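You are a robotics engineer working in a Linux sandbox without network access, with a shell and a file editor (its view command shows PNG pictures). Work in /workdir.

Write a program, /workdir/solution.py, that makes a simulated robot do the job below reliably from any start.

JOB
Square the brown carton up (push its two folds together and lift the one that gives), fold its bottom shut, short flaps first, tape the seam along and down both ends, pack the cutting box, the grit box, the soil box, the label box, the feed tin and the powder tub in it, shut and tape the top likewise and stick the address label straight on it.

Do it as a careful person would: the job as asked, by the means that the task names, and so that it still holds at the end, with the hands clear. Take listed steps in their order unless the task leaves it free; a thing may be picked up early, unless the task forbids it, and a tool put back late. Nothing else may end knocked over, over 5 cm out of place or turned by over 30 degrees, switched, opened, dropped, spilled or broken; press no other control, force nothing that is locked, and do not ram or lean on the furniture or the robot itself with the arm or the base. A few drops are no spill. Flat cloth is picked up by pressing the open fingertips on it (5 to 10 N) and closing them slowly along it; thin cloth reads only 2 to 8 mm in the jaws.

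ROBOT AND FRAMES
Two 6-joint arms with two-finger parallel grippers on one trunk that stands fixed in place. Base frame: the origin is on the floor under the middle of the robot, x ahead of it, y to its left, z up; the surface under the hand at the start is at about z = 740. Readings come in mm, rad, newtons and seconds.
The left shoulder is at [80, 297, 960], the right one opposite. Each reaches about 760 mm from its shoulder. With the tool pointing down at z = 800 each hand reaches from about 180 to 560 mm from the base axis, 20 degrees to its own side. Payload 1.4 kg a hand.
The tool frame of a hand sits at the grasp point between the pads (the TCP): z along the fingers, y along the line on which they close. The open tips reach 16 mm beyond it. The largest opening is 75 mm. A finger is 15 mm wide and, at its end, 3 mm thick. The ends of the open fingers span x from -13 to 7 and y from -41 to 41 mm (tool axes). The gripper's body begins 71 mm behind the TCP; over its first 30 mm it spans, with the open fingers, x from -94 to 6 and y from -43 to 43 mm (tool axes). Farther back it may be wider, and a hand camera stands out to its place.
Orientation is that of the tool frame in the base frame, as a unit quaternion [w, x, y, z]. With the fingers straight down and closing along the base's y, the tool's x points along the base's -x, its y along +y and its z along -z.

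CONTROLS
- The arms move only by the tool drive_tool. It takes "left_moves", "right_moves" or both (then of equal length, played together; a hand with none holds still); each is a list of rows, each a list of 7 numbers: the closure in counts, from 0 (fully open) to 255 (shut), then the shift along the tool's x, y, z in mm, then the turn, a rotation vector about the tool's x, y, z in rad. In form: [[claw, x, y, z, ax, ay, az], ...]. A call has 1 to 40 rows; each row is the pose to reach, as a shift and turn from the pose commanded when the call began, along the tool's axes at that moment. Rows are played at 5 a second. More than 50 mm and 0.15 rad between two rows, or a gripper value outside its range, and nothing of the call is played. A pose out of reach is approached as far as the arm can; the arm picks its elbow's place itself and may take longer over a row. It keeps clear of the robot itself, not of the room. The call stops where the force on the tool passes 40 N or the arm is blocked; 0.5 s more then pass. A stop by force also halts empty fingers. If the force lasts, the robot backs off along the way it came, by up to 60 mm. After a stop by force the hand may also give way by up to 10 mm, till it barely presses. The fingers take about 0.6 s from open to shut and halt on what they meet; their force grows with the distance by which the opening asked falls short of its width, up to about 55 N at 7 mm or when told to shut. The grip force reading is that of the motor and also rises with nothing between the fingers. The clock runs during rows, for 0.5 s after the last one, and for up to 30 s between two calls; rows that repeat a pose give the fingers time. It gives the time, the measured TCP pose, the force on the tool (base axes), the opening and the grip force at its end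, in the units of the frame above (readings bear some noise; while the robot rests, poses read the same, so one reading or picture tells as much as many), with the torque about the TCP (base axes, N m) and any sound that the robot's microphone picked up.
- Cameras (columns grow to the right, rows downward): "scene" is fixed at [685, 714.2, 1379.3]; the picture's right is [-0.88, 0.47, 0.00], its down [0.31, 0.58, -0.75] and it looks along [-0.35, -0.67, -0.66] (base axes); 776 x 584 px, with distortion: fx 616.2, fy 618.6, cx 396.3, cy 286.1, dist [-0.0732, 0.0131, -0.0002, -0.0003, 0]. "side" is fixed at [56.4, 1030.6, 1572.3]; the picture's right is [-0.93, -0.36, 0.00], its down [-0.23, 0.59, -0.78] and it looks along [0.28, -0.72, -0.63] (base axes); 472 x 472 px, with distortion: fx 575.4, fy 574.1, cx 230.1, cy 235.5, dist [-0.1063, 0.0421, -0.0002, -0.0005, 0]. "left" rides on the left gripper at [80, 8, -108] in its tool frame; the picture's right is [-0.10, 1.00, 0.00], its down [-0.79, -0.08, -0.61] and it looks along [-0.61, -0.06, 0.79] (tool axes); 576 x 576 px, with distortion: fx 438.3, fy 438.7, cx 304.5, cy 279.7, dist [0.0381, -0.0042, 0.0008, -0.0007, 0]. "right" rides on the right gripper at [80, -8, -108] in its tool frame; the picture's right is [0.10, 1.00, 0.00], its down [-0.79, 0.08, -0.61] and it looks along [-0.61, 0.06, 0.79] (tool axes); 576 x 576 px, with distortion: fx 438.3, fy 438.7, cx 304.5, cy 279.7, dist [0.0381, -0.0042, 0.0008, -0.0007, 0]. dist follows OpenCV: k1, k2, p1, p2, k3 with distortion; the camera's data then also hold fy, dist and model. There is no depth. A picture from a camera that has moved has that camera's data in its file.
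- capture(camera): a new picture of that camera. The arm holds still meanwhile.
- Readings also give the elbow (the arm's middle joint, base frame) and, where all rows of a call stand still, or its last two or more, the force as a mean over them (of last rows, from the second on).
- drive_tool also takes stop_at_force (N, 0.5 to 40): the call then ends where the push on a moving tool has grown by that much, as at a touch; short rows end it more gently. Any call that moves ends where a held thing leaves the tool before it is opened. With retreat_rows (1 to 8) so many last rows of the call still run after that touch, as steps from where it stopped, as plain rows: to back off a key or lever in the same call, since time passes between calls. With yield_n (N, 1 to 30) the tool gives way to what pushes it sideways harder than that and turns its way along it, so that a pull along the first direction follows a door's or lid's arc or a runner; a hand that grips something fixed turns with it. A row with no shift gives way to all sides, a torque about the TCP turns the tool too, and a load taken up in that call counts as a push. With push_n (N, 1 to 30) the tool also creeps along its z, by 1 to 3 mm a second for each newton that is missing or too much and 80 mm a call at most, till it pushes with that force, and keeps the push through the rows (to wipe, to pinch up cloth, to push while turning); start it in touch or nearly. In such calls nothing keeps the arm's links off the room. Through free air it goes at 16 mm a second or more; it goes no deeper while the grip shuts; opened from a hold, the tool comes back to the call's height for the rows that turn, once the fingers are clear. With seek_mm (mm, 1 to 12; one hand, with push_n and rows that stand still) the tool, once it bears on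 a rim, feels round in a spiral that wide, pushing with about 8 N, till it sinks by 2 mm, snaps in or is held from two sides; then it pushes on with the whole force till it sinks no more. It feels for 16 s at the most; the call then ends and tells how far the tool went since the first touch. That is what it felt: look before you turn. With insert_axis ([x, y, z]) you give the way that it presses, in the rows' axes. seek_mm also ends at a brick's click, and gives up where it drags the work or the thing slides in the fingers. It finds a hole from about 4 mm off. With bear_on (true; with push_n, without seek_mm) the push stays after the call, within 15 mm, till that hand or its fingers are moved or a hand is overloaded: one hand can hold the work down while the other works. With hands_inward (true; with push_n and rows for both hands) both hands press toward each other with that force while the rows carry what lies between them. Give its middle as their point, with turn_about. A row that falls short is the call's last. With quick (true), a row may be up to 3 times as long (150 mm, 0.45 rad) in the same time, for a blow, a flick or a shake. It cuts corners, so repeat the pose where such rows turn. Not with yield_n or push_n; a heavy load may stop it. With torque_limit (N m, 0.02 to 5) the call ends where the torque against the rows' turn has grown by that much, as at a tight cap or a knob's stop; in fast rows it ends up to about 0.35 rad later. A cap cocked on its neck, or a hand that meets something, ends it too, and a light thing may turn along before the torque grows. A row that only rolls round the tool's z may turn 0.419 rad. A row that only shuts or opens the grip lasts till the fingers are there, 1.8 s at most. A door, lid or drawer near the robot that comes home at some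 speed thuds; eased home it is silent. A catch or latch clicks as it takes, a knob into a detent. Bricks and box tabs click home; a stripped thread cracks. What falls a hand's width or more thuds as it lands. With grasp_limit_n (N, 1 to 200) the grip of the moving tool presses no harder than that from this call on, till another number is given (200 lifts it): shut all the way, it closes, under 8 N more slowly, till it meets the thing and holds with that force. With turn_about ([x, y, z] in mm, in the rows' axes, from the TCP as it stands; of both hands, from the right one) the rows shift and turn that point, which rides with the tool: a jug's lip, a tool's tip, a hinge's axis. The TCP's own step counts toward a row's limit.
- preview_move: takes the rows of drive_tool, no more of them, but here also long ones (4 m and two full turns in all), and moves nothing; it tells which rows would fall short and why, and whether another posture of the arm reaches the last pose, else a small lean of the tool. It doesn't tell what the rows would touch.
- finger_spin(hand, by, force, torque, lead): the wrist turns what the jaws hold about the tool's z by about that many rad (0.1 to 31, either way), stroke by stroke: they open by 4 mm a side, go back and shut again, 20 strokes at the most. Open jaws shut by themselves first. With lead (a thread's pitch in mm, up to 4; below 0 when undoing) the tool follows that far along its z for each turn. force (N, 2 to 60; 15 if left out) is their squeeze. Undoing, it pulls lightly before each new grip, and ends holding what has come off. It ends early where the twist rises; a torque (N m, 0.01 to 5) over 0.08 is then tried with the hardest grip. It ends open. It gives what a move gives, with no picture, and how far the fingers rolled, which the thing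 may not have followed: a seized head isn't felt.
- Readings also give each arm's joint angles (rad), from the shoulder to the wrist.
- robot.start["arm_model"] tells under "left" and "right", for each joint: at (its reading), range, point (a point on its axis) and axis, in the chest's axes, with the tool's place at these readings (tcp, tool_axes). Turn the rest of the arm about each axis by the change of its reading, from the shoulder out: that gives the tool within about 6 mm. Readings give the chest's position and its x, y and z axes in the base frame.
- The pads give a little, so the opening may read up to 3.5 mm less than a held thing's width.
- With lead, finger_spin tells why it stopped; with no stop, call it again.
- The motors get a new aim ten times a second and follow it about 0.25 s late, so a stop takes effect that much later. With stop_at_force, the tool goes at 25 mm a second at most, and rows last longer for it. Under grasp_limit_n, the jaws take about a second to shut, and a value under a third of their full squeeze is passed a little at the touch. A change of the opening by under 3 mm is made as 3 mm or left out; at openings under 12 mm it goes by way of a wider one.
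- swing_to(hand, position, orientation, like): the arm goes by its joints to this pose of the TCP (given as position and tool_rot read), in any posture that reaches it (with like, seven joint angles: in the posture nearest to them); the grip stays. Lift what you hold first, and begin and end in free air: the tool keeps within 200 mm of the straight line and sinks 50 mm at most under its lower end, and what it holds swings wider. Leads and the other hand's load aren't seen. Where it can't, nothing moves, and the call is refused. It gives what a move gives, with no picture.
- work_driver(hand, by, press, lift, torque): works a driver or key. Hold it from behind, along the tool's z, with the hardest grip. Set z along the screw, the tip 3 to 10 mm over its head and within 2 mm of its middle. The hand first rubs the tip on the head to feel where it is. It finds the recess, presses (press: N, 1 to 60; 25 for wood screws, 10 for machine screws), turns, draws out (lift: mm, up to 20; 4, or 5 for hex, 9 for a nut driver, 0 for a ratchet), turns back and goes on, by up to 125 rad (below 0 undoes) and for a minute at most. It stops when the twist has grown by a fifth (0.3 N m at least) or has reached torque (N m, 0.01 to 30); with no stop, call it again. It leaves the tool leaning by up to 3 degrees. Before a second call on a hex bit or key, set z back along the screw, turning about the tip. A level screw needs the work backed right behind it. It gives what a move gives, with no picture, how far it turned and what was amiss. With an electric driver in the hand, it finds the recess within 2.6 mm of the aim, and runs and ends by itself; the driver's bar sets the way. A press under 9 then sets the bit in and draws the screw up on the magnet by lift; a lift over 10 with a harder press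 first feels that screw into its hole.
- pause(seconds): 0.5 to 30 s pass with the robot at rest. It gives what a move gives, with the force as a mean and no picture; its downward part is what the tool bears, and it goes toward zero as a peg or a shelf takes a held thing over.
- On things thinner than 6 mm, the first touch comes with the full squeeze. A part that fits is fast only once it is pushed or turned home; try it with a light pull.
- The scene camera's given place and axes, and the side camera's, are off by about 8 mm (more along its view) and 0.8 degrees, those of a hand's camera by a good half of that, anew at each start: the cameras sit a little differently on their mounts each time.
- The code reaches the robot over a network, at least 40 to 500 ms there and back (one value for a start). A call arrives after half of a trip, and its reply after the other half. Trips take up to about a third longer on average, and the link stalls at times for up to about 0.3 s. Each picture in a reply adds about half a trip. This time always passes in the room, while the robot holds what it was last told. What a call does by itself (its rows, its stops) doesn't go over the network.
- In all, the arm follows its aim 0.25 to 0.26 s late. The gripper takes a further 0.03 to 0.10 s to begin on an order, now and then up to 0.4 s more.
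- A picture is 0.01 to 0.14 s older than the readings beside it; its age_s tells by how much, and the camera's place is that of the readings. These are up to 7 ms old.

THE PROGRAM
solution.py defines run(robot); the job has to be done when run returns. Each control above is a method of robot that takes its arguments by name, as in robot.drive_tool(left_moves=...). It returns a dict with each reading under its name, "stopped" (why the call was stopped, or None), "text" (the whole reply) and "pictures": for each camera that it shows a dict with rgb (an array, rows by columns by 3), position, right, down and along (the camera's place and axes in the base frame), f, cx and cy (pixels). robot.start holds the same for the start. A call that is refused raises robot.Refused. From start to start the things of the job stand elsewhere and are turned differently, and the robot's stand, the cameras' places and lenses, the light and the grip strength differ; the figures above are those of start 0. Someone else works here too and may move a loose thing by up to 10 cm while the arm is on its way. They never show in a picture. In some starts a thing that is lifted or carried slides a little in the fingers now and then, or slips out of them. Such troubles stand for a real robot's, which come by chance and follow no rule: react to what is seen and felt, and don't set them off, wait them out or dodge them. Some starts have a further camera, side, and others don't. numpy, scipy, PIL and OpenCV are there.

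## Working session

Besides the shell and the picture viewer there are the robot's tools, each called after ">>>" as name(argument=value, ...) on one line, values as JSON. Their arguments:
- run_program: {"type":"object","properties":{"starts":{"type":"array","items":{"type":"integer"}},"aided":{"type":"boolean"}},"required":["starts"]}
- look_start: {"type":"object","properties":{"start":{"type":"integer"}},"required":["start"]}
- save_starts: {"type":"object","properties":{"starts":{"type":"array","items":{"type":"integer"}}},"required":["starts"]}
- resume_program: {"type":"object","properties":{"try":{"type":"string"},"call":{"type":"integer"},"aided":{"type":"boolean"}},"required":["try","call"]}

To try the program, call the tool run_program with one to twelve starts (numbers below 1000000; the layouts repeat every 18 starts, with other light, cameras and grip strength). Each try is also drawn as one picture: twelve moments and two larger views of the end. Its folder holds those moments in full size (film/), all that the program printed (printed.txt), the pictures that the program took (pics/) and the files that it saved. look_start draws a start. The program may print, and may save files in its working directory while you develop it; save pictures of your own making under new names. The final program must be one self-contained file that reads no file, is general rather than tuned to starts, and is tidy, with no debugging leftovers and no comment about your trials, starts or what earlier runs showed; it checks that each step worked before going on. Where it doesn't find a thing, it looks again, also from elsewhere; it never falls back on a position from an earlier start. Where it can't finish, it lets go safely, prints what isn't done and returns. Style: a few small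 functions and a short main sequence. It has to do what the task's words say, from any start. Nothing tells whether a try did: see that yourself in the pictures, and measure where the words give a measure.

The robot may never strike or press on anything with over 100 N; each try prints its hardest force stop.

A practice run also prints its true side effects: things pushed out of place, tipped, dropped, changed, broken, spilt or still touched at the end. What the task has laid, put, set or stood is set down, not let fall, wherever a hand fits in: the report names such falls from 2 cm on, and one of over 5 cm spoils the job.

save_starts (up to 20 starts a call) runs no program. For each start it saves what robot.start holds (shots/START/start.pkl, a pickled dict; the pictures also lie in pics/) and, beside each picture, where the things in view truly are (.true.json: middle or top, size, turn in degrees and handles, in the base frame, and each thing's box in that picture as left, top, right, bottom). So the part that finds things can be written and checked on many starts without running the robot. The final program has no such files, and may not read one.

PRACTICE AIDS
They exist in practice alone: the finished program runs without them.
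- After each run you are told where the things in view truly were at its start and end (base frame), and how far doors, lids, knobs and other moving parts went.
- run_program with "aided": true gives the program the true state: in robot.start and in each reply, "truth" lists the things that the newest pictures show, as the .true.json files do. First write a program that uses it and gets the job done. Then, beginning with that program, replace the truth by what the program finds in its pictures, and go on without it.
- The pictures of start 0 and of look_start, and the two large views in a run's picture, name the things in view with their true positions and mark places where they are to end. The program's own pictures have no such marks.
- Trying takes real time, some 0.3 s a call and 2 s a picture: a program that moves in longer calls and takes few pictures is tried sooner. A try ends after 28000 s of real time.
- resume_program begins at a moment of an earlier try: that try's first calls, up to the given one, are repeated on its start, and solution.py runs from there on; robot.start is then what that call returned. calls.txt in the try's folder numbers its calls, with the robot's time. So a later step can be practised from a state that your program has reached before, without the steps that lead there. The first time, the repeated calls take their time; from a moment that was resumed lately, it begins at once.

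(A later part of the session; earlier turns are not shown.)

```bash
cd /workdir; cat src/a_geo.py src/c_model.py
```

```text
"""Makes up a flat carton, packs it, tapes it and labels it. Lengths are mm, forces N, frames 4x4 matrices."""
import contextlib
import functools
import heapq
import itertools
import re
from types import SimpleNamespace as Record

import cv2
import numpy as np
from scipy import ndimage, sparse, spatial
from scipy.spatial.transform import Rotation

A = np.array
X, Y, Z = EYE = np.eye(3)
TABLE = 740.


class Failed(Exception):
    """A step that did not work and cannot be made good."""


class Slipped(Failed):
    """What a hand carried has left it."""


# ---------------------------------------------------------------- geometry

def norm(v):
    return np.linalg.norm(v, axis=-1)


def unit(v):
    return np.asarray(v, float) / (norm(v)[..., None] + 1e-12)


def sin(degrees):
    return np.sin(np.radians(degrees))


def cos(degrees):
    return np.cos(np.radians(degrees))


def skew(v):
    return np.cross(EYE, np.asarray(v, float)[..., None, :])


def rot(vector):
    angle, K = norm(vector)[..., None, None], skew(unit(vector))
    return EYE + np.sin(angle) * K + (1 - np.cos(angle)) * K @ K


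def rotvec(R):
    return Rotation.from_matrix(R.reshape(-1, 3, 3)).as_rotvec().reshape(R.shape[:-1])


def turn(axis, degrees):
    return rot(np.radians(degrees)[..., None] * axis)


def angle(a, b):
    """Degrees between two directions."""
    return np.degrees(np.arccos(np.clip((unit(a) * unit(b)).sum(-1), -1, 1)))


def apart(R, S):
    """Degrees between two orientations."""
    return np.degrees(np.arccos(np.clip(((R * S).sum((-1, -2)) - 1) / 2, -1, 1)))


def heading(v):
    return np.degrees(np.arctan2(v[..., 1], v[..., 0]))


def axes(z, x):
    """The orientation with this z axis whose x axis is nearest to x."""
    y = unit(np.cross(z, x))
    return np.stack(np.broadcast_arrays(np.cross(y, unit(z)), y, unit(z)), -1)


def pose(p=(0, 0, 0), R=EYE):
    T = np.zeros(np.broadcast_shapes(np.shape(p)[:-1], R.shape[:-2]) + (4, 4))
    T[..., :3, :3], T[..., :3, 3], T[..., 3, 3] = R, p, 1
    return T


def pos(T):
    return T[..., :3, 3]


def ori(T):
    return T[..., :3, :3]


inv = np.linalg.inv


def times(R, v):
    return (R @ np.asarray(v, float)[..., None])[..., 0]


def apply(T, points):
    return times(ori(T), points) + pos(T)


def moved(T, shift):
    return pose(pos(T) + shift, ori(T))


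def placed(point, R, offset):
    """The pose with orientation R whose own point `offset` lies at `point`."""
    return pose(point - times(R, offset), R)


def between(T, U, part, offset=(0, 0, 0)):
    """Poses on the way from T to U on which their point `offset` goes straight."""
    part = np.asarray(part, float)[..., None]
    R = ori(T) @ rot(part * rotvec(ori(T).swapaxes(-1, -2) @ ori(U)))
    return placed((1 - part) * apply(T, offset) + part * apply(U, offset), R, offset)


def box(T, size):
    return Record(T=T, half=A(size, float) / 2)


def rim(half):
    """Points round a box at half its height, in its own frame."""
    counts = np.ceil(half[:2] / 12).astype(int) + 1
    return A([(x * half[0], y * half[1], 0) for x in np.linspace(-1, 1, counts[0]) for y in np.linspace(-1, 1, counts[1]) if 1 in (abs(x), abs(y))])


# ---------------------------------------------------------------- the arms' build

HANDS = ('left', 'right')
SIDE = {'left': 1, 'right': -1}
DOWN = axes(-Z, -X)
FORWARD = axes(X, -Z)
TIP, BEYOND = A([-1., 0, 16]), A([0, 0, 60.])
FINGER = ((14.5, -8, 3), (0, -17, 6), (-20, -30, 9), (-35, -48, 15), (-52, -75, 24))    # z, least x, thickness
JOINTS = ((Z, (60, 0, 960)), (Y, (20, 0, 0)), (Y, (0, 0, 264)), (Y, (245, 0, 60)), (Z, (74, 0, 0)), (X, (0, 0, 0)))
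LOW = A([-2.5, -1.536, .3, -1.536, -1.536, -2.059])
HIGH = A([2.5, 2.059, 3.054, 1.536, 1.536, 2.059])
STIFFNESS = A([80, 80, 80, 10, 10, 10.])                  # of the motors, N m / rad
FLEX = np.radians([.05, .05, .03, .35, 1.4, .6])          # behind the motors, rad / N m
GIVE = FLEX / 2                                           # the same under a load on the tool
FRICTION = np.radians([.27, .57, .55, .45, .48, .39])     # how far a joint trails its command
MASSES = ((1, (0, 0, 132), 1.4), (2, (122, 0, 55), 1.), (3, (40, 0, 20), .45), (4, (0, 0, 0), .4), (5, (70, 0, 0), .7))


def links(hand, q):
    """The frames of the six links and of the tool."""
    T, frames = pose(300 * SIDE[hand] * Y), []
    for (axis, offset), a in zip(JOINTS, np.moveaxis(q - [0, 0, np.pi / 2, 0, 0, 0], -1, 0)):
        T = T @ pose(offset, rot(a[..., None] * axis))
        frames.append(T)
    return frames + [T @ pose((166.3, 0, -44), FORWARD)]


def joints(hand, T):
    """The joint angles for a tool pose, and their least margin to a limit (below 0: out of reach)."""
    x, y, z = np.moveaxis(apply(T, (-44, 0, -166.3)) - (60, 300 * SIDE[hand], 960), -1, 0)
    swivel = np.arctan2(y, x)
    R = rot(-swivel[..., None] * Z) @ ori(T) @ FORWARD.T
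    pitch = np.arctan2(-R[..., 2, 0], R[..., 0, 0])
    out, up, fore = np.hypot(x, y) - 20 - 74 * np.cos(pitch), z + 74 * np.sin(pitch), np.hypot(245, 60)
    bend = np.arccos(np.clip((out ** 2 + up ** 2 - 264 ** 2 - fore ** 2) / (2 * 264 * fore), -1, 1))
    shoulder = np.arctan2(out, up) - np.arctan2(fore * np.sin(bend), 264 + fore * np.cos(bend))
    elbow = bend + np.arctan2(60, 245)
    q = np.stack([swivel, shoulder, elbow, (pitch - shoulder - elbow + 1.5 * np.pi) % (2 * np.pi) - np.pi,
                  np.arcsin(np.clip(R[..., 1, 0], -1, 1)), np.arctan2(-R[..., 1, 2], R[..., 1, 1])], -1)
    return q, np.minimum(np.minimum(q - LOW, HIGH - q).min(-1), (264 + fore - np.hypot(out, up)) / 100)


def torques(frames, point, force):
    """The joint torques (N m) of a force that acts at a point."""
    return np.stack([(times(ori(T), axis) * np.cross(point - pos(T), force)).sum(-1) / 1000
                     for T, (axis, _) in zip(frames, JOINTS)], -1)


def sag(frames):
    """How far the joints bend under the arm's own weight."""
    return FLEX * sum(torques(frames, apply(frames[k], centre), -9.81 * mass * Z) * (np.arange(6) <= k)
                      for k, centre, mass in MASSES)


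def hull(hand, width):
    """Balls that outline an arm, as rows of link, x, y, z and radius."""
    balls = [(1, 0, 0, z, 42) for z in (130, 200, 264)] + [(2, x, 0, 60, 38) for x in (60, 120, 180, 245)]
    balls += [(3, 40, 0, 45, 35), (3, 74, 0, 58, 38), (4, 0, 0, 0, 34), (4, 45, 0, 0, 34),
              (6, 80, 8 * SIDE[hand], -108, 21), (6, 52, 0, -115, 9), (6, 36, 0, -117, 9), (6, 20, 0, -120, 9)]
    balls += [(6, x, y, -80, 10) for x in (-84, -58, -30, -4) for y in (-33, 0, 33)]
    balls += [(6, x, side * (width / 2 + 22), -66, 9) for x in (-85, -58, -30, -3) for side in (-1, 1)]
    for z, back, thick in FINGER:
        balls += [(6, x, side * (width + thick) / 2, z, thick / 2) for side in (-1, 1)
                  for x in np.linspace(back + thick / 2, 6 - thick / 2, 2 if z > -10 else 3)]
    return A(balls, float)


def ball_centres(hand, q, balls):
    frames = np.stack(links(hand, q), -3)
    return apply(frames[..., balls[:, 0].astype(int), :, :], balls[:, 1:4])


def clearance(points, boxes, table=True):
    """Each point's distance from the table top and the nearest box (below 0: inside)."""
    flat = points.reshape(-1, 3).astype(np.float32)
    least = flat[:, 2] - np.float32(TABLE if table else 0)
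    for b in boxes:
        d = np.abs(ori(b.T).T.astype(np.float32) @ (flat - pos(b.T).astype(np.float32)).T) - b.half[:, None].astype(np.float32)
        least = np.minimum(least, np.sqrt((np.maximum(d, 0) ** 2).sum(0)) + np.minimum(d.max(0), 0))
    return least.reshape(points.shape[:-1])


def spread_orientations():
    k = np.arange(260)
    z = times(turn(Z, 137.508 * k), np.stack([np.sqrt(1 - (k / 130 - .996) ** 2), 0 * k, k / 130 - .996], -1))
    z = z[(z[:, 2] < .2) & (z[:, 0] > -.45)]
    return (axes(z, X + Z + .01 * Y)[:, None] @ turn(Z, np.arange(0, 360, 18))).reshape(-1, 3, 3)


ORIENTATIONS = spread_orientations()
BODY = [box(pose(middle), size) for middle, size in (((0, 0, 890), (300, 860, 60)), ((0, 0, 800), (336, 500, 100)), ((0, 0, 1250), (120, 100, 700)),
                                                     ((60, 300, 950), (90, 90, 70)), ((60, -300, 950), (90, 90, 70)))]

# ---------------------------------------------------------------- the carton's build

LENGTH, WIDTH, HEIGHT, FLAP, CARD = 240., 170., 101., 86., 3.5
TOP = HEIGHT / 2 + CARD / 2


class Carton:
    """x runs along the long walls, z along the tube. The flaps are counted +x, +y, -x, -y, first at the +z end."""

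    def __init__(self, T, corner=90., flaps=(0,) * 8):
        self.T, self.corner, self.flaps = T, corner, A(flaps, float)

    def but(self, **changes):
        return Carton(**{**vars(self), **changes})

    def folded(self, angles):
        flaps = self.flaps.copy()
        flaps[list(angles)] = list(angles.values())
        return self.but(flaps=flaps)

    def wall(self, k):
        """A wall's frame: at its middle, x outward, z along the tube."""
        across = times(turn(Z, self.corner), X)
        middle, out = (WIDTH / 2 * across, Y) if k % 2 else (LENGTH / 2 * X, np.cross(across, Z))
        sign = 1 if k % 4 < 2 else -1
        return self.T @ pose(sign * (middle + CARD / 2 * out), axes(Z, sign * out))

    def flap(self, k):
        """A flap's frame: at the middle of its crease, x outward, z toward its free edge."""
        end = pose(R=turn(X, 180. * (k > 3))) @ pose((0, 0, HEIGHT / 2 - (0 if k % 2 else 4)))
        return self.wall(k) @ end @ pose(R=turn(Y, -(self.flaps[..., k])))

    def panels(self):
        spans = (WIDTH, LENGTH) * 4
        walls = [box(self.wall(k), (CARD, spans[k], HEIGHT - (0 if k % 2 else 8))) for k in range(4)]
        return walls + [box(self.flap(k) @ pose(FLAP / 2 * Z), (CARD, spans[k] - 6, FLAP)) for k in range(8)]
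```

```bash
cd /workdir; cat src/b_arm.py
```

```text
# ---------------------------------------------------------------- moving the arms

SHORT, CROWDED = 'out of reach', 'the other arm is in the way'


class Arm:
    """One arm: where it truly is, where it is meant to be, and the command that puts it there."""

    def __init__(self, hand, error):
        self.hand, self.side = hand, SIDE[hand]
        self.error = error              # joint zeros, place of the foot, seat of the camera
        self.width, self.force = 75., np.zeros(3)
        self.point = TIP                # where the force acts, in the tool's frame
        self.load, self.least = [], 0   # balls round what is held, and the least opening that holds it
        self.held = self.hold = None    # what it has taken, and the hand's pose in that thing's frame
        self.sighted = None             # the frame of what it holds, in the tool's frame, as its camera saw it
        self.weight, self.centre = 0., TIP
        self.sense, self.trim = np.zeros(6), np.zeros(6)

    def take(self, reply):
        w, x, y, z = reply[self.hand + '_tool_rot']
        self.read = pose(reply[self.hand + '_position'], Rotation.from_quat([x, y, z, w]).as_matrix())
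        self.opening, self.felt = reply[self.hand + '_width'], A(reply[self.hand + '_ft_force'])

    @property
    def bent(self):
        q = joints(self.hand, self.read)[0]
        frames = links(self.hand, q)
        return q + sag(frames) - GIVE * self.torque(frames, self.force, self.point)

    def torque(self, frames, force, point):
        return torques(frames, apply(frames[-1], point), force) + torques(frames, apply(frames[-1], self.centre), self.weight * Z)

    @property
    def T(self):
        return moved(links(self.hand, self.bent + self.error[:6])[-1], self.error[6:9])

    def angles(self, T, force=np.zeros(3), point=None):
        """The readings that belong to a true pose, the lead that makes a force there, and the margin to the limits."""
        T = moved(T, -self.error[6:9])
        q, margin = joints(self.hand, T)
        frames = links(self.hand, q)
        torque = self.torque(frames, force, self.point if point is None else point)
        q = q - self.error[:6] - sag(frames) + GIVE * torque
        lead = torque / STIFFNESS
        return q, lead, np.minimum(np.minimum(q + lead - LOW, HIGH - q - lead).min(-1), np.maximum(margin, 0) * 3 + margin)

    def wanted(self, T, force):
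        """The readings and the lead for a pose; where a joint is at its limit, the others keep the force's point in its place."""
        q, lead, _ = self.angles(T, force)
        goal, low, high = apply(links(self.hand, q)[-1], self.point), LOW + .02 - lead, HIGH - .02 - lead
        for _ in range(8 * ((q < low) | (q > high)).any()):
            q, free = np.clip(q, low, high), np.ones_like(q)
            frames = links(self.hand, q)
            at = apply(frames[-1], self.point)
            for _ in range(2):
                slopes = np.stack([torques(frames, at, f) * free for f in 1000 * EYE], -1)
                step = times(slopes @ inv(slopes.swapaxes(-1, -2) @ slopes + 400 * EYE), goal - at)
                free = (low < q + step) & (q + step < high)
            q = q + step
        return np.clip(q, low, high), lead

    @property
    def ahead(self):
        """How far the point on which the force acts lies from its aim."""
        return apply(self.T, self.point) - apply(self.aim, self.point)

    def balls(self, width=None):
        return np.vstack([hull(self.hand, self.width if width is None else width)] + [(6, *b) for b in self.load])

    def forget(self):
        """After a stop the robot takes the measured pose for its command."""
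        self.raw, self.aim = self.read, self.T
        self.force, self.sense, self.trim = np.zeros(3), np.zeros(6), np.zeros(6)

    def commands(self, path, forces):
        """Joint commands along a path that make up for the joints' errors, friction and softness."""
        q, lead = self.wanted(path, forces)
        last, rows = self.wanted(self.aim, self.force)[0], []
        for now, push in zip(q, lead):
            step, last = now - last, now
            self.trim = self.trim * np.exp(-np.abs(step) / np.where(step * self.trim < 0, .003, .1))
            self.sense = np.clip(self.sense + step / .003, -1, 1)
            rows.append(now + push + FRICTION * self.sense + self.trim)
        return np.clip(rows, LOW + .01, HIGH - .01)


class Rig:
    """The robot, moved by true poses and by the forces that the hands are to exert."""

    def __init__(self, robot):
        self.robot, self.error, self.heard = robot, np.zeros(42), set()
        self.errors = {name: self.error[slot] for name, slot in SLOTS.items()}
        self.fixed = [name for name in robot.start['pictures'] if name not in HANDS]
        self.arms = [Arm(hand, self.errors[hand]) for hand in HANDS]
        self.left, self.right = self.arms
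        self.take(robot.start)
        for arm in self.arms:
            self.zero(arm)

    def take(self, reply):
        self.clock = reply.get('clock', getattr(self, 'clock', 0))
        for arm in self.arms:
            if arm.hand + '_position' in reply:
                arm.take(reply)

    def call(self, name, **arguments):
        reply = getattr(self.robot, name)(**arguments)
        self.take(reply)
        self.heard.update(*(re.findall(r'\w+', line) for line in re.findall('heard: (.*)', reply['text'])))
        return reply

    def other(self, arm):
        return self.right if arm is self.left else self.left

    def shoot(self, name):
        return Shot(self, name, self.call('capture', camera=name)['pictures'][name])

    def wait(self, seconds):
        self.call('pause', seconds=float(np.clip(seconds, .5, 30)))

    def zero(self, arm):
        """Makes the robot's command known by setting it to the pose that is read, as far as the joints' limits allow."""
        T = links(arm.hand, np.clip(joints(arm.hand, arm.read)[0], LOW + .01, HIGH - .01))[-1]
        x, y, z, w = Rotation.from_matrix(ori(T)).as_quat()
        try:
            self.call('swing_to', hand=arm.hand, position=pos(T).tolist(), orientation=[w, x, y, z])
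            arm.unsure = False
        except self.robot.Refused:
            arm.unsure = True
        arm.forget()
        arm.raw = T

    def send(self, commands, widths=None, **options):
        """Plays joint commands {arm: rows}, with more rows where the steps are long. Tells why it stopped, if it did."""
        poses = {arm: np.concatenate([[arm.raw], links(arm.hand, q)[-1]]) for arm, q in commands.items()}
        steps = np.max([np.maximum(norm(np.diff(pos(T), axis=0)) / 46, apart(ori(T[1:]), ori(T[:-1])) / 8)
                        for T in poses.values()], axis=0)
        index, part = A([(i, (k + 1) / n) for i, n in enumerate(np.floor(steps).astype(int) + 1) for k in range(n)]).T
        for first in range(0, len(index), 40):
            i, moves, ends = index[first:first + 40].astype(int), {}, {}
            for arm, T in poses.items():
                rows = between(T[i], T[i + 1], part[first:first + 40])
                ends[arm], rows = rows[-1], inv(arm.raw) @ rows
                width = widths[arm][i] if widths else np.full(len(i), arm.width)
                moves[arm.hand + '_moves'] = np.c_[np.clip(255 * (1 - width / 75), 0, 255), pos(rows), rotvec(ori(rows))].tolist()
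            reply = self.call('drive_tool', **moves, **options)
            for arm in poses:
                arm.raw = ends[arm]
                if arm.load and (arm.opening < arm.least or 'left the tool' in reply['text']):
                    self.after_stop({**reply, 'text': ''}, commands, widths, i) if reply['stopped'] else self.zero(arm)
                    arm.load, arm.weight = [], 0
                    raise Slipped(f'something slipped out of the {arm.hand} hand')
            if reply['stopped']:
                return self.after_stop(reply, commands, widths, i)
            if 'out of reach' in reply['text']:
                for arm in poses:
                    self.zero(arm)
                return CROWDED if 'other arm' in reply['text'] else SHORT

    def after_stop(self, reply, commands, widths, index):
        """A stop slackens both arms: renews the push of one that stood still, and goes on if nothing was amiss."""
        for arm in self.arms:
            arm.raw, arm.unsure = arm.read, True
        row = re.search(r'stopped in row (\d+)', reply['text'])
        rest = slice(index[int(row[1]) - 1 if row else -1], None)
        still = {arm: arm.commands(A([arm.aim] * 2), arm.force) for arm in self.arms if arm not in commands and arm.force.any()}
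        harmless = 'left the tool' in reply['text']
        if still:
            self.send(still)
        if harmless:
            return self.send({arm: q[rest] for arm, q in commands.items()}, widths and {arm: w[rest] for arm, w in widths.items()})
        for arm in commands:
            self.zero(arm)
        return reply['stopped']

    def move(self, paths, forces=None, speed=150, rest=0, widths=None, **options):
        """Moves arms together along {arm: poses}; the {arm: forces} that they exert and their widths change from pose to pose."""
        keys, states = {}, {}
        for arm, path in zip(paths, np.broadcast_arrays(*[np.reshape(path, (-1, 4, 4)) for path in paths.values()])):
            keys[arm] = np.concatenate([[arm.aim], path])
            states[arm] = np.tile(np.r_[arm.force, arm.width], (len(keys[arm]), 1))
            states[arm][1:, :3], states[arm][1:, 3] = (forces or {}).get(arm, arm.force), (widths or {}).get(arm, arm.width)
        spans = np.max([np.max([norm(np.diff(apply(T, arm.point), axis=0)) / speed,
                                apart(ori(T[1:]), ori(T[:-1])) / min(38, 12 + speed / 5),
                                norm(np.diff(states[arm], axis=0) / (12, 12, 12, 25))], axis=0) for arm, T in keys.items()], axis=0)
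        clock = np.r_[0, np.cumsum(spans + 1e-6)]
        count = int(np.ceil(clock[-1] * 5))
        u = np.interp(np.arange(1, count + rest + 1) / count * clock[-1], clock, np.arange(len(clock)))
        i = np.minimum(u.astype(int), len(spans) - 1)
        commands, openings = {}, {}
        for arm, T in keys.items():
            state = states[arm][i] + (u - i)[:, None] * (states[arm][i + 1] - states[arm][i])
            commands[arm], openings[arm] = arm.commands(between(T[i], T[i + 1], u - i, arm.point), state[:, :3]), state[:, 3]
            arm.aim, arm.force, arm.width = T[-1], state[-1, :3], state[-1, 3]
        return self.send(commands, openings, **options)

    def grip(self, arm, width, **options):
        arm.width = width
        return self.move({arm: arm.aim}, rest=3, **options)

    def settle(self, *arms, within=1., tries=4):
        """Corrects what is left of the position error of hands that touch nothing."""
        for _ in range(tries):
            commands = {}
            for arm in arms:
                if max(norm(arm.ahead), 2 * apart(ori(arm.T), ori(arm.aim))) > within:
                    now = joints(arm.hand, arm.read)[0]
                    want, lead = arm.wanted(arm.aim, arm.force)
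                    short, lag = want - now, joints(arm.hand, arm.raw)[0] - now - lead
                    way = np.sign(short)
                    lag = np.where(np.abs(short) > .0008, way * np.maximum(way * lag, .75 * FRICTION), lag - short)
                    arm.sense = np.clip(lag / FRICTION, -1, 1)
                    arm.trim = np.clip(lag - FRICTION * arm.sense, -.04, .04)
                    commands[arm] = arm.commands(A([arm.aim] * 2), arm.force)
            if not commands or self.send(commands):
                return

    def room(self, arm, q, balls, boxes, partner=None):
        """The free distance round each ball of an arm: to the boxes, and to the other arm at a pose (False: leave it out)."""
        centres = ball_centres(arm.hand, q, balls)
        room = clearance(centres, BODY + boxes)
        local = apply(inv(links(arm.hand, q)[1])[..., None, :, :], centres)
        own = norm(local - np.clip(local[..., 2:], 0, 264) * Z) - 45
        room = np.where(balls[:, 0] > 3, np.minimum(room, own), room)
        if partner is not False:
            other = self.other(arm)
            theirs = other.balls()
            theirs = theirs[theirs[:, 4] > 4]
            points = ball_centres(other.hand, joints(other.hand, other.aim if partner is None else partner)[0], theirs)
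            bulk = theirs[:, 4] + 8 + 10 * (theirs[:, 0] < 4)
            gaps = [(spatial.distance.cdist(part, points) - bulk).min(-1) for part in np.array_split(centres.reshape(-1, 3), room.size // 4000 + 1)]
            room = np.minimum(room, np.concatenate(gaps).reshape(room.shape) - 10 * (balls[:, 0] < 4))
        return room - balls[:, 4]

    def strain(self, arm, poses, boxes, force=np.zeros(3), width=None, partner=None, point=None):
        """A cost for each pose: near 0 with room to spare, over 20 at a joint's limit or in a collision."""
        point = arm.point if point is None else point
        q, _, margin = arm.angles(poses, force, point)
        cost = (np.maximum(0, .22 - margin) / .09) ** 2 + 50 * (margin < .02)
        balls = arm.balls(width)
        reach = np.where(balls[:, 0] < 6, 200, np.hypot(balls[:, 1] - point[0], balls[:, 3] - point[2]))
        balls, need, fit = balls[reach > 22], np.minimum(20, reach[reach > 22] / 5), margin > 0
        if fit.any():
            room = (self.room(arm, q[fit] + arm.error[:6], balls, boxes, partner) / need).min(-1)
            cost[fit] += 8 * np.maximum(0, 1 - room) ** 2 + 12 * (room < 0)
        return cost

    def route(self, arm, start, goal, boxes, partner=None):
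        """The poses on the best way round the boxes and the other arm, and a cost that is over 10 where it grazes them."""
        ends = A([start, goal])
        lifts = [moved(ends, lift * Z - back * ends[:, :3, 2]) for lift, back in ((0, 60), (70, 0), (140, 0), (130, 80), (240, 0))]
        spots = [pose((x, y * arm.side, z), turn(Y, -50) @ DOWN) for x in (330, 450) for y in (-60, 150, 380) for z in (1000, 1150)]
        nodes, margin = joints(arm.hand, np.concatenate([ends, *lifts, spots]))
        nodes = np.vstack([np.clip(nodes[:2], LOW, HIGH), nodes[2:][margin[2:] > .05]])
        balls = arm.balls()
        need = np.minimum(22, self.room(arm, nodes[:2], balls, boxes, partner) - 1)
        origin = ball_centres(arm.hand, nodes[:2], balls)

        def leg(i, j):
            size = np.abs(nodes[i] - nodes[j]).max()
            return np.linspace(nodes[i], nodes[j], int(size / .04) + 2)

        def cost(i, j):
            q = leg(i, j)
            gone = norm(ball_centres(arm.hand, q, balls)[:, None] - origin)
            lack = np.minimum(22, (need + gone / 6).min(1)) - self.room(arm, q, balls, boxes, partner)
            return ((np.maximum(0, lack.max(-1)) / 7) ** 3).sum()

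        queue, done = [(0, True, (0,))], set()
        while True:
            total, checked, route = heapq.heappop(queue)
            if route[-1] in done:
                continue
            if not checked:
                heapq.heappush(queue, (total + cost(*route[-2:]), True, route))
            elif route[-1] == 1:
                break
            else:
                done.add(route[-1])
                for j in set(range(len(nodes))) - done:
                    heapq.heappush(queue, (total + .1 + norm((nodes[j] - nodes[route[-1]]) * [1, 1, 1, .6, .6, .3]), False, route + (j,)))
        path = links(arm.hand, np.vstack([leg(i, j)[1:] for i, j in zip(route, route[1:])]))[-1]
        path[-1] = goal
        return path, total

    def make_way(self, arm):
        """Draws an arm up and away from the other."""
        mine, theirs = [ball_centres(a.hand, joints(a.hand, a.aim)[0], a.balls()) for a in (arm, self.other(arm))]
        gaps = mine[:, None] - theirs
        away = unit((gaps / norm(gaps)[..., None] ** 5).sum((0, 1)))
        self.move({arm: moved(arm.aim, 50 * (away + arm.side * Y) * (1, 1, 0) + 40 * Z)})

    def travel(self, arm, goal, boxes, speed=200, rest=0):
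        """Takes an arm round the boxes and the other arm to a pose."""
        other, nearest = self.other(arm), links(arm.hand, np.clip(joints(arm.hand, goal)[0], LOW, HIGH))[-1]
        for attempt in range(4 * (norm(pos(nearest) - pos(goal)) < 35)):
            if arm.unsure:
                self.zero(arm)
            path, cost = self.route(arm, arm.aim, goal, boxes)
            note('cost', 'route' + arm.hand[0], cost * (cost > 12))  # DEV
            stopped = self.move({arm: path}, speed=speed, rest=rest)
            if not stopped and (arm.unsure or norm(arm.ahead) > 14 or apart(ori(arm.T), ori(goal)) > 4):
                note('astray', arm.hand, arm.ahead, apart(ori(arm.T), ori(goal)))  # DEV
                self.zero(arm)
                stopped = self.move({arm: goal})
            if norm(pos(arm.T) - pos(goal)) < 40:
                return
            if stopped == CROWDED:
                self.make_way(other if attempt % 2 and not other.force.any() else arm)
            else:
                self.move({arm: moved(arm.aim, 30 * Z)})
        raise Failed(f'the {arm.hand} arm does not get where it should')


def smoothest(orientations, costs, stiffness=1.):
    """Picks one orientation for each stage so that their costs and the turns between them are least."""
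    keep = [np.argsort(c)[:500] for c in costs]
    options = [np.broadcast_to(orientations, (len(costs),) + orientations.shape[-3:][-3:])[i][k] for i, k in enumerate(keep)]
    total, back = costs[0][keep[0]], []
    for before, now, c, k in zip(options, options[1:], costs[1:], keep[1:]):
        turns = 3 - now.reshape(-1, 9) @ before.reshape(-1, 9).T
        ways = total + 15 * stiffness * turns
        back.append(ways.argmin(1))
        total = ways.min(1) + c[k]
    picks = [total.argmin()]
    for b in back[::-1]:
        picks.insert(0, b[picks[0]])
    return A([o[i] for o, i in zip(options, picks)]), max(c[k[i]] for c, k, i in zip(costs, keep, picks))
```

```bash
cd /workdir; cat src/j_pack.py src/l_job.py
```

```text
# ---------------------------------------------------------------- packing

# The places in the carton: away from the robot, and along the seam.
GOODS = {'powder tub': (17, -93), 'label box': (-4, 26), 'feed tin': (54, -49),
         'soil box': (-52, -69), 'cutting box': (-57, 34), 'grit box': (53, 25)}


def spins(item):
    """The turns that leave an item as it is."""
    return pose(R=turn(Z, np.arange(0, 360, 20 if item.half[0] == item.half[1] else 180)))


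def grips(item):
    """Hand poses in an item's frame, and how ill each suits."""
    length, width, height = item.half
    ways = A(list(itertools.product(np.r_[-56, -48, -42, -36, -30:31:10], np.unique(A([-1, -.5, 0, .5, 1]) * (length - 12) * (length > width)))))
    points = ways[:, 1:] * X + max(height - 12, 5) * Z
    return placed(points, turn(Y, ways[:, 0]) @ DOWN, (-1, 0, 7)), norm(ways / (50, 40)) ** 2


def reach_costs(rig, arm, poses, boxes, width):
    return rig.strain(arm, poses.reshape(-1, 4, 4), boxes, width=width, partner=False, point=BEYOND).reshape(poses.shape[:-2])


def open_for(item):
    return min(75, 2 * item.half[1] + 30)


def table_holds(rig, arm, item, frames, room, rolls=(0,)):
    """For an item at each of the frames and each grip: the best hand pose and its cost."""
    rolls = np.repeat(rolls, len(spins(item)))
    stances = np.resize(spins(item), (len(rolls), 4, 4)) @ placed(5 * Z, turn(X, rolls), 5 * Z)
    poses = (frames[:, None] @ stances)[:, None] @ grips(item)[0][:, None]
    costs = np.maximum(*[reach_costs(rig, arm, moved(poses, lift * Z), room, open_for(item)) for lift in (0, 55)]) + (rolls / 8) ** 2
    return np.take_along_axis(poses, costs.argmin(2)[..., None, None, None], 2)[:, :, 0], costs.min(2)


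def shaft(carton):
    """Thick walls round the inside of the open carton."""
    return [box(carton.wall(k) @ pose((15 - CARD / 2, 0, np.sign(carton.T[2, 2]) * FLAP / 2)), (30, (WIDTH, LENGTH)[k % 2], HEIGHT + FLAP))
            for k in range(4)]


def packing_paths(rig, arm, item, carton, boxes):
    """For each grip the best way down between the flaps to the item's place, and its cost."""
    (across, along), (_, width, height), frame = GOODS[item.name], item.half, level_frame(carton)
    side, rolls, (holds, dislike) = np.sign(across), A([0, 9, 18]), grips(item)
    edge = (across - side * width, along, TABLE + 9)
    rests = frame @ placed(A(edge), turn(Y, -side * rolls), (-side * width, 0, -height)) @ pose(R=turn(Z, 90))
    finals = (rests[:, None] @ spins(item)).reshape(-1, 4, 4) @ holds[:, None]
    sides, ends = boxes + shaft(carton)[1::2], shaft(carton)[::2]
    costs = sum(reach_costs(rig, arm, finals, near, 2 * width + 8) for near in (sides, ends)) + np.repeat(rolls / 18, len(spins(item)))
    picks = np.argsort(costs, axis=1)[:, :2]
    finals, costs = np.take_along_axis(finals, picks[..., None, None], 1), np.take_along_axis(costs, picks, 1)
    lifts, shifts, leans = A([(220, 1, 1), (145, 1, .6), (85, 1, .2), (46, 0, 0), (0, 0, 0)]).T[..., None]
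    outward = np.cross(unit(pos(frame) - (60, 300 * arm.side, 0)), Z)
    paths = A([pose(pos(finals)[:, :, None] + lifts * Z + shifts * times(ori(frame), (-.4 * across, shift, 0)),
                    rot(np.radians(lean * leans) * outward) @ ori(finals)[:, :, None]) for shift in (-20, 0, 20) for lean in (0, 25)])
    paths = np.moveaxis(paths, 0, 1).reshape(len(holds), -1, 5, 4, 4)
    costs = np.tile(costs, 6) + reach_costs(rig, arm, paths[:, :, :3], sides + ends, 2 * width + 8).max(2) + np.repeat([0, .3] * 3, 2)
    return paths[np.arange(len(holds)), costs.argmin(1)], costs.min(1) + dislike


def spare_places(scene, item, keep_off, near, count):
    """Free places for an item on the table, those nearest to a point first, and how cramped they are."""
    spots = A(list(itertools.product(range(200, 681, 20), range(-100, 501, 20), (0,) if len(spins(item)) > 2 else (0, 45, 90, 135))), float)
    frames = flat_pose(spots, item.T[2, 3])
    points = apply(frames[:, None], rim(item.half))
    cramped = (np.maximum(0, 26 - clearance(points, scene.boxes(item.name), table=False).min(1)) / 8) ** 2
    cramped += (np.maximum(0, -clearance(points, keep_off, table=False).min(1)) / 4) ** 2 + (np.maximum(0, -scene.on_table(points).min(1)) / 4) ** 2
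    cramped += norm(pos(frames) - near) / 200
    best = np.argsort(cramped)[:count // len(spins(item))]
    return frames[best], cramped[best]


def table_takes(rig, item, boxes):
    return {arm: table_holds(rig, arm, item, item.T[None], boxes, (0, -9, 9, -17, 17)) for arm in rig.arms}


def plan_shift(rig, scene, item, takes, keep_off, near, inward=None):
    """An arm, its grip and its path to a spare place, from where the item is easy to take again or to pack."""
    frames, cramped = spare_places(scene, item, keep_off, near, 200)
    puts, options = {arm: table_holds(rig, arm, item, frames, scene.boxes(item.name)) for arm in rig.arms}, []
    onward = np.min([(puts[arm][1] + (inward[arm] if inward else grips(item)[1])).min(1) for arm in rig.arms], axis=0)
    for arm, (poses, costs) in takes.items():
        total = costs + puts[arm][1] + (onward + cramped)[:, None] + grips(item)[1]
        i, k = np.unravel_index(total.argmin(), total.shape)
        path = moved(puts[arm][0][i, k], A([[55], [1]]) * Z)
        options.append(Record(cost=total[i, k] + 4, arm=arm, grip=inv(item.T) @ poses[0, k], path=path, place=frames[i]))
    return cheapest(rig, scene, item, options)


def cheapest(rig, scene, item, plans):
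    """The best of the plans, counting how hard it is for the arm to get from its rest to the item and on from there."""
    for plan in plans:
        over = moved(item.T @ plan.grip, 55 * Z)
        plan.cost += sum(min(40, rig.route(plan.arm, end, over, scene.boxes(item.name), False)[1] / 3) for end in (rest_pose(plan.arm), plan.path[0]))
    return min(plans, key=lambda plan: plan.cost)


def plan_packing(rig, scene, item):
    """An arm, its grip and its path into the carton, or else to a place from where the item can be packed."""
    takes, options, inward = table_takes(rig, item, scene.boxes(item.name)), [], {}
    for arm, (poses, costs) in takes.items():
        paths, inward[arm] = packing_paths(rig, arm, item, scene.carton, scene.room(item.name) + packed_boxes(scene))
        k = (costs[0] + inward[arm]).argmin()
        options.append(Record(cost=costs[0, k] + inward[arm][k], arm=arm, grip=inv(item.T) @ poses[0, k], path=paths[k], place=None))
    best = cheapest(rig, scene, item, options)
    return best if best.cost < 15 else min(best, plan_shift(rig, scene, item, takes, [], pos(scene.carton.T), inward), key=lambda o: o.cost)


def packed_boxes(scene):
    frame = level_frame(scene.carton)
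    return [box(frame @ pose((*GOODS[name], TABLE + 8 + SIZES[name][2] / 2), turn(Z, 90)), A(SIZES[name]) - 8) for name in scene.packed]


def easiest(rig, scene, names):
    """The item that is easiest to take, with a liking for the order of the names."""
    def cost(item):
        return min((table_holds(rig, arm, item, item.T[None], scene.boxes(item.name), (0, -17, 17))[1][0] + grips(item)[1]).min()
                   for arm in rig.arms) + 2 * names.index(item.name)
    return min((scene.things[name] for name in names), key=cost)


def grasp(rig, scene, arm, name, grip, width, force):
    """Takes a thing with the hand at a pose in its frame, if it is still in its place; otherwise finds it anew."""
    item, before = scene.things[name], scene.things[name].T

    def unmoved(seen):
        return seen and norm(pos(seen.T) - pos(before)) < 12 and apart(ori(seen.T), ori(before)) < 10
    arm.width, arm.point = min(75, width + 30), np.zeros(3)
    rig.travel(arm, moved(before @ grip, 55 * Z), scene.boxes(), rest=1)
    seen = refit([rig.shoot(arm.hand)], item)
    if unmoved(seen):
        item.T = between(before, seen.T, .7)
    elif unmoved(see_thing(rig, scene, name)):
        rig.travel(arm, moved(item.T @ grip, 55 * Z), scene.boxes())
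    else:
        return False
    rig.move({arm: moved(item.T @ grip, 28 * Z)}, speed=80)
    rig.settle(arm, within=1.5, tries=2)
    rig.move({arm: item.T @ grip}, speed=50)
    rig.settle(arm, within=2, tries=1)
    rig.grip(arm, 0, grasp_limit_n=force)
    note('grip', name, arm.opening, width)  # DEV
    arm.least, arm.hold = width - 9, grip @ pose(pos(inv(item.T @ grip) @ arm.T) * (1, 0, 1))
    if abs(arm.opening - width) < 7:
        arm.held = item
        return True
    rig.grip(arm, min(75, width + 30), grasp_limit_n=200)
    rig.move({arm: moved(arm.aim, 55 * Z)})
    see_thing(rig, scene, name)
    return False


def let_go(rig, arm, width):
    arm.held, arm.load, arm.weight = None, [], 0
    rig.grip(arm, min(75, width), grasp_limit_n=200)


def find_dropped(rig, scene, arm):
    """Finds what has slipped out of a hand, in the carton or on the table."""
    item, T = arm.held, arm.T @ inv(arm.hold)
    item.T = flat_pose(A([*pos(T)[:2], heading(T[:3, 0])]), TABLE + item.half[2])
    let_go(rig, arm, 2 * item.half[1] + 8)
    over = (np.abs(apply(inv(scene.carton.T), pos(T))[:2]) < (LENGTH / 2, WIDTH / 2)).all()
    if over and item.name in GOODS and scene.carton.T[2, 2] < -.5:
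        scene.packed.append(scene.things.pop(item.name).name)
    else:
        see_thing(rig, scene, item.name)


def ease_down(rig, arm, goal):
    """Lowers what is held; if it lands on a neighbour, feels round for the gap."""
    rig.move({arm: moved(goal, 12 * Z)}, speed=40, rest=1)
    for bearing in range(0, 720, 80):
        height = arm.T[2, 3] - goal[2, 3]
        if height < 19:
            break
        note('feel', round(height))  # DEV
        rig.move({arm: moved(goal, (height - 12) * Z + times(turn(Z, bearing), (8 + bearing / 60) * X))}, speed=40, rest=1)
    rig.move({arm: moved(arm.aim, (max(goal[2, 3], arm.T[2, 3] - 19) - arm.aim[2, 3]) * Z)}, speed=40, rest=1)


def release(rig, arm, width):
    """Opens the jaws a little and draws them off; if the thing has come along, sets it down again and opens them wider."""
    at, jaws = arm.aim, arm.aim[:3, 1]
    for play in (8, 18, 30):
        let_go(rig, arm, width + play)
        rig.move({arm: moved(at, np.outer((20, 50), Z) - 20 * jaws[2] * jaws)}, speed=70)
        if play < 30:
            rig.grip(arm, 0, grasp_limit_n=9)
            if arm.opening < 12:
                return let_go(rig, arm, 0)
            note('came along', arm.opening)  # DEV
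            rig.move({arm: at}, speed=60)


def transfer(rig, scene, item, plan):
    """Takes an item and sets it down at the end of the plan's path."""
    arm, (length, width, height) = plan.arm, item.half
    park(rig, rig.other(arm), scene.boxes())
    note('cost', item.name[:4] + arm.hand[0] + ('' if plan.place is None else '>'), plan.cost)  # DEV
    if not grasp(rig, scene, arm, item.name, plan.grip, 2 * width, 9):
        return
    arm.load = [(*apply(inv(plan.grip), x * (length - width) * X), np.hypot(width, height)) for x in (-1, 0, 1)]
    path = plan.path @ inv(plan.grip) @ arm.hold
    rig.move({arm: moved(arm.aim, 55 * Z)}, speed=100)
    rig.travel(arm, path[0], scene.boxes(item.name), speed=170)
    if plan.place is None:
        rig.move({arm: path[:-2]}, speed=90)
    rig.move({arm: path[-2]}, speed=60)
    rig.settle(arm, within=2, tries=2)
    ease_down(rig, arm, path[-1])
    release(rig, arm, 2 * width)
    if plan.place is None:
        rig.move({arm: path[-3::-1]}, speed=90)
        scene.packed.append(scene.things.pop(item.name).name)
    else:
        item.T = plan.place


def packing_spot(scene):
    """A free place near the carton's own from where the left hand reaches all of its floor."""
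    frames = moved(scene.spot, A(list(itertools.product(range(-40, 21, 10), range(0, 81, 10), [0]))))
    cost = norm(pos(frames) - pos(scene.spot)) / 40 + (np.maximum(0, norm(pos(frames) - (60, 300, 0)) - 478) / 12) ** 2
    cost += crowding(frames, rim(A([90, 125])), scene.room(*GOODS), 35) / 3 + crowding(frames, rim(A([90, 125])), scene.room(), 25)
    cost += crowding(frames, rim(A([90, 125])), [item for name, item in scene.things.items() if name in GOODS], 75) / 20
    return frames[(cost + (np.maximum(0, 95 - scene.on_table(pos(frames))) / 8) ** 2).argmin()]


def pack(rig, scene):
    for _ in range(14):
        names = [name for name in GOODS if name in scene.things]
        if not names:
            return
        bring(rig, scene, 22, packing_spot(scene))
        item = easiest(rig, scene, names)
        transfer(rig, scene, item, plan_packing(rig, scene, item))
        see_carton(rig, scene, shift=40, flaps=10)
    raise Failed('not all goods are packed')


def working_zone(scene, goal):
    """Boxes round where the carton and the hands will pass."""
    flat = [box(T, (450, 200, 300)) for T in between(scene.carton.T, goal.T, (.5, 1))] + [box(goal.T, (510, 200, 120))]
    return flat + [box(scene.spot @ pose((x, y, TABLE)), (across, along, 200)) for x, y, across, along in ((-35, 0, 330, 290), (0, -5, 94, 354))]


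def make_room(rig, scene):
    """Lays the gun ready and moves goods out of the carton's way."""
    fixed = scene.room(GUN, *GOODS)
    scene.spot = work_spot(scene, fixed)
    zone = working_zone(scene, elbow_room(scene, fixed))
    scene.handy = handy_place(rig, scene, zone)
    shift_gun(rig, scene, scene.handy)
    park(rig, rig.right, scene.boxes())
    for _ in range(8):
        names = [name for name, item in scene.things.items() if name in GOODS and clearance(apply(item.T, rim(item.half)), zone, False).min() < -10]
        if not names:
            return
        item = easiest(rig, scene, names)
        plan = plan_shift(rig, scene, item, table_takes(rig, item, scene.boxes(item.name)), zone, pos(item.T))
        if norm(pos(plan.place) - pos(item.T)) < 15:
            return
        transfer(rig, scene, item, plan)


# ---------------------------------------------------------------- the job

STEPS = (make_room, square_up, stand_on_end, fold_in, seal, turn_over, pack, fold_in, seal, put_gun_back, label_carton)


def clear_hands(rig, scene):
    """Takes both hands off the work, lays the gun down if it is held, and parks the arms."""
    for arm in rig.arms:
        if arm.force.any():
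            rig.move({arm: [arm.aim, moved(arm.aim, 30 * Z - 30 * arm.aim[:3, 2])]}, {arm: 0 * Z}, speed=80)
    for arm in rig.arms:
        if arm.held and arm.held.name == GUN and arm.opening > arm.least:
            leave_gun(rig, scene, arm.held.T)
        elif arm.held:
            find_dropped(rig, scene, arm)
    for arm in rig.arms:
        park(rig, arm, scene.boxes())


def states_of(carton):
    """The states in which a step that was broken off may have left the carton."""
    if abs(carton.T[2, 2]) < .5:
        return [carton] + [carton.but(corner=corner) for corner in (2., 30., 60., 90.) if not carton.flaps.max() > 45]
    shorts, longs = upper_flaps(carton)
    return [carton] + [carton.folded(dict(zip(shorts + longs, (88, 88, *pair)))) for pair in ((45, 0), (0, 45), (45, 45), (90, 90))]


def persist(rig, scene, step):
    """Does a step; if it fails, clears the hands, looks at the carton and begins it again."""
    for attempt in range(4):
        try:
            if attempt:
                clear_hands(rig, scene)
                see_carton(rig, scene, states_of(scene.carton), corner=10, flaps=15)
            return step(rig, scene)
        except (Failed, rig.robot.Refused) as trouble:
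            print('Trouble:', trouble)
    raise Failed(f'"{title(step)}" failed four times')


def title(step):
    return step.__name__.replace('_', ' ')


def run(robot):
    rig, scene, todo = Rig(robot), None, list(STEPS)
    try:
        scene = find_things(rig)
        while todo:
            persist(rig, scene, todo[0])
            todo.pop(0)
    except (Failed, robot.Refused) as trouble:
        print(f'Given up because {trouble}. Not done:', ', '.join(map(title, todo)))
    if scene:
        with contextlib.suppress(Failed, robot.Refused):
            clear_hands(rig, scene)
```

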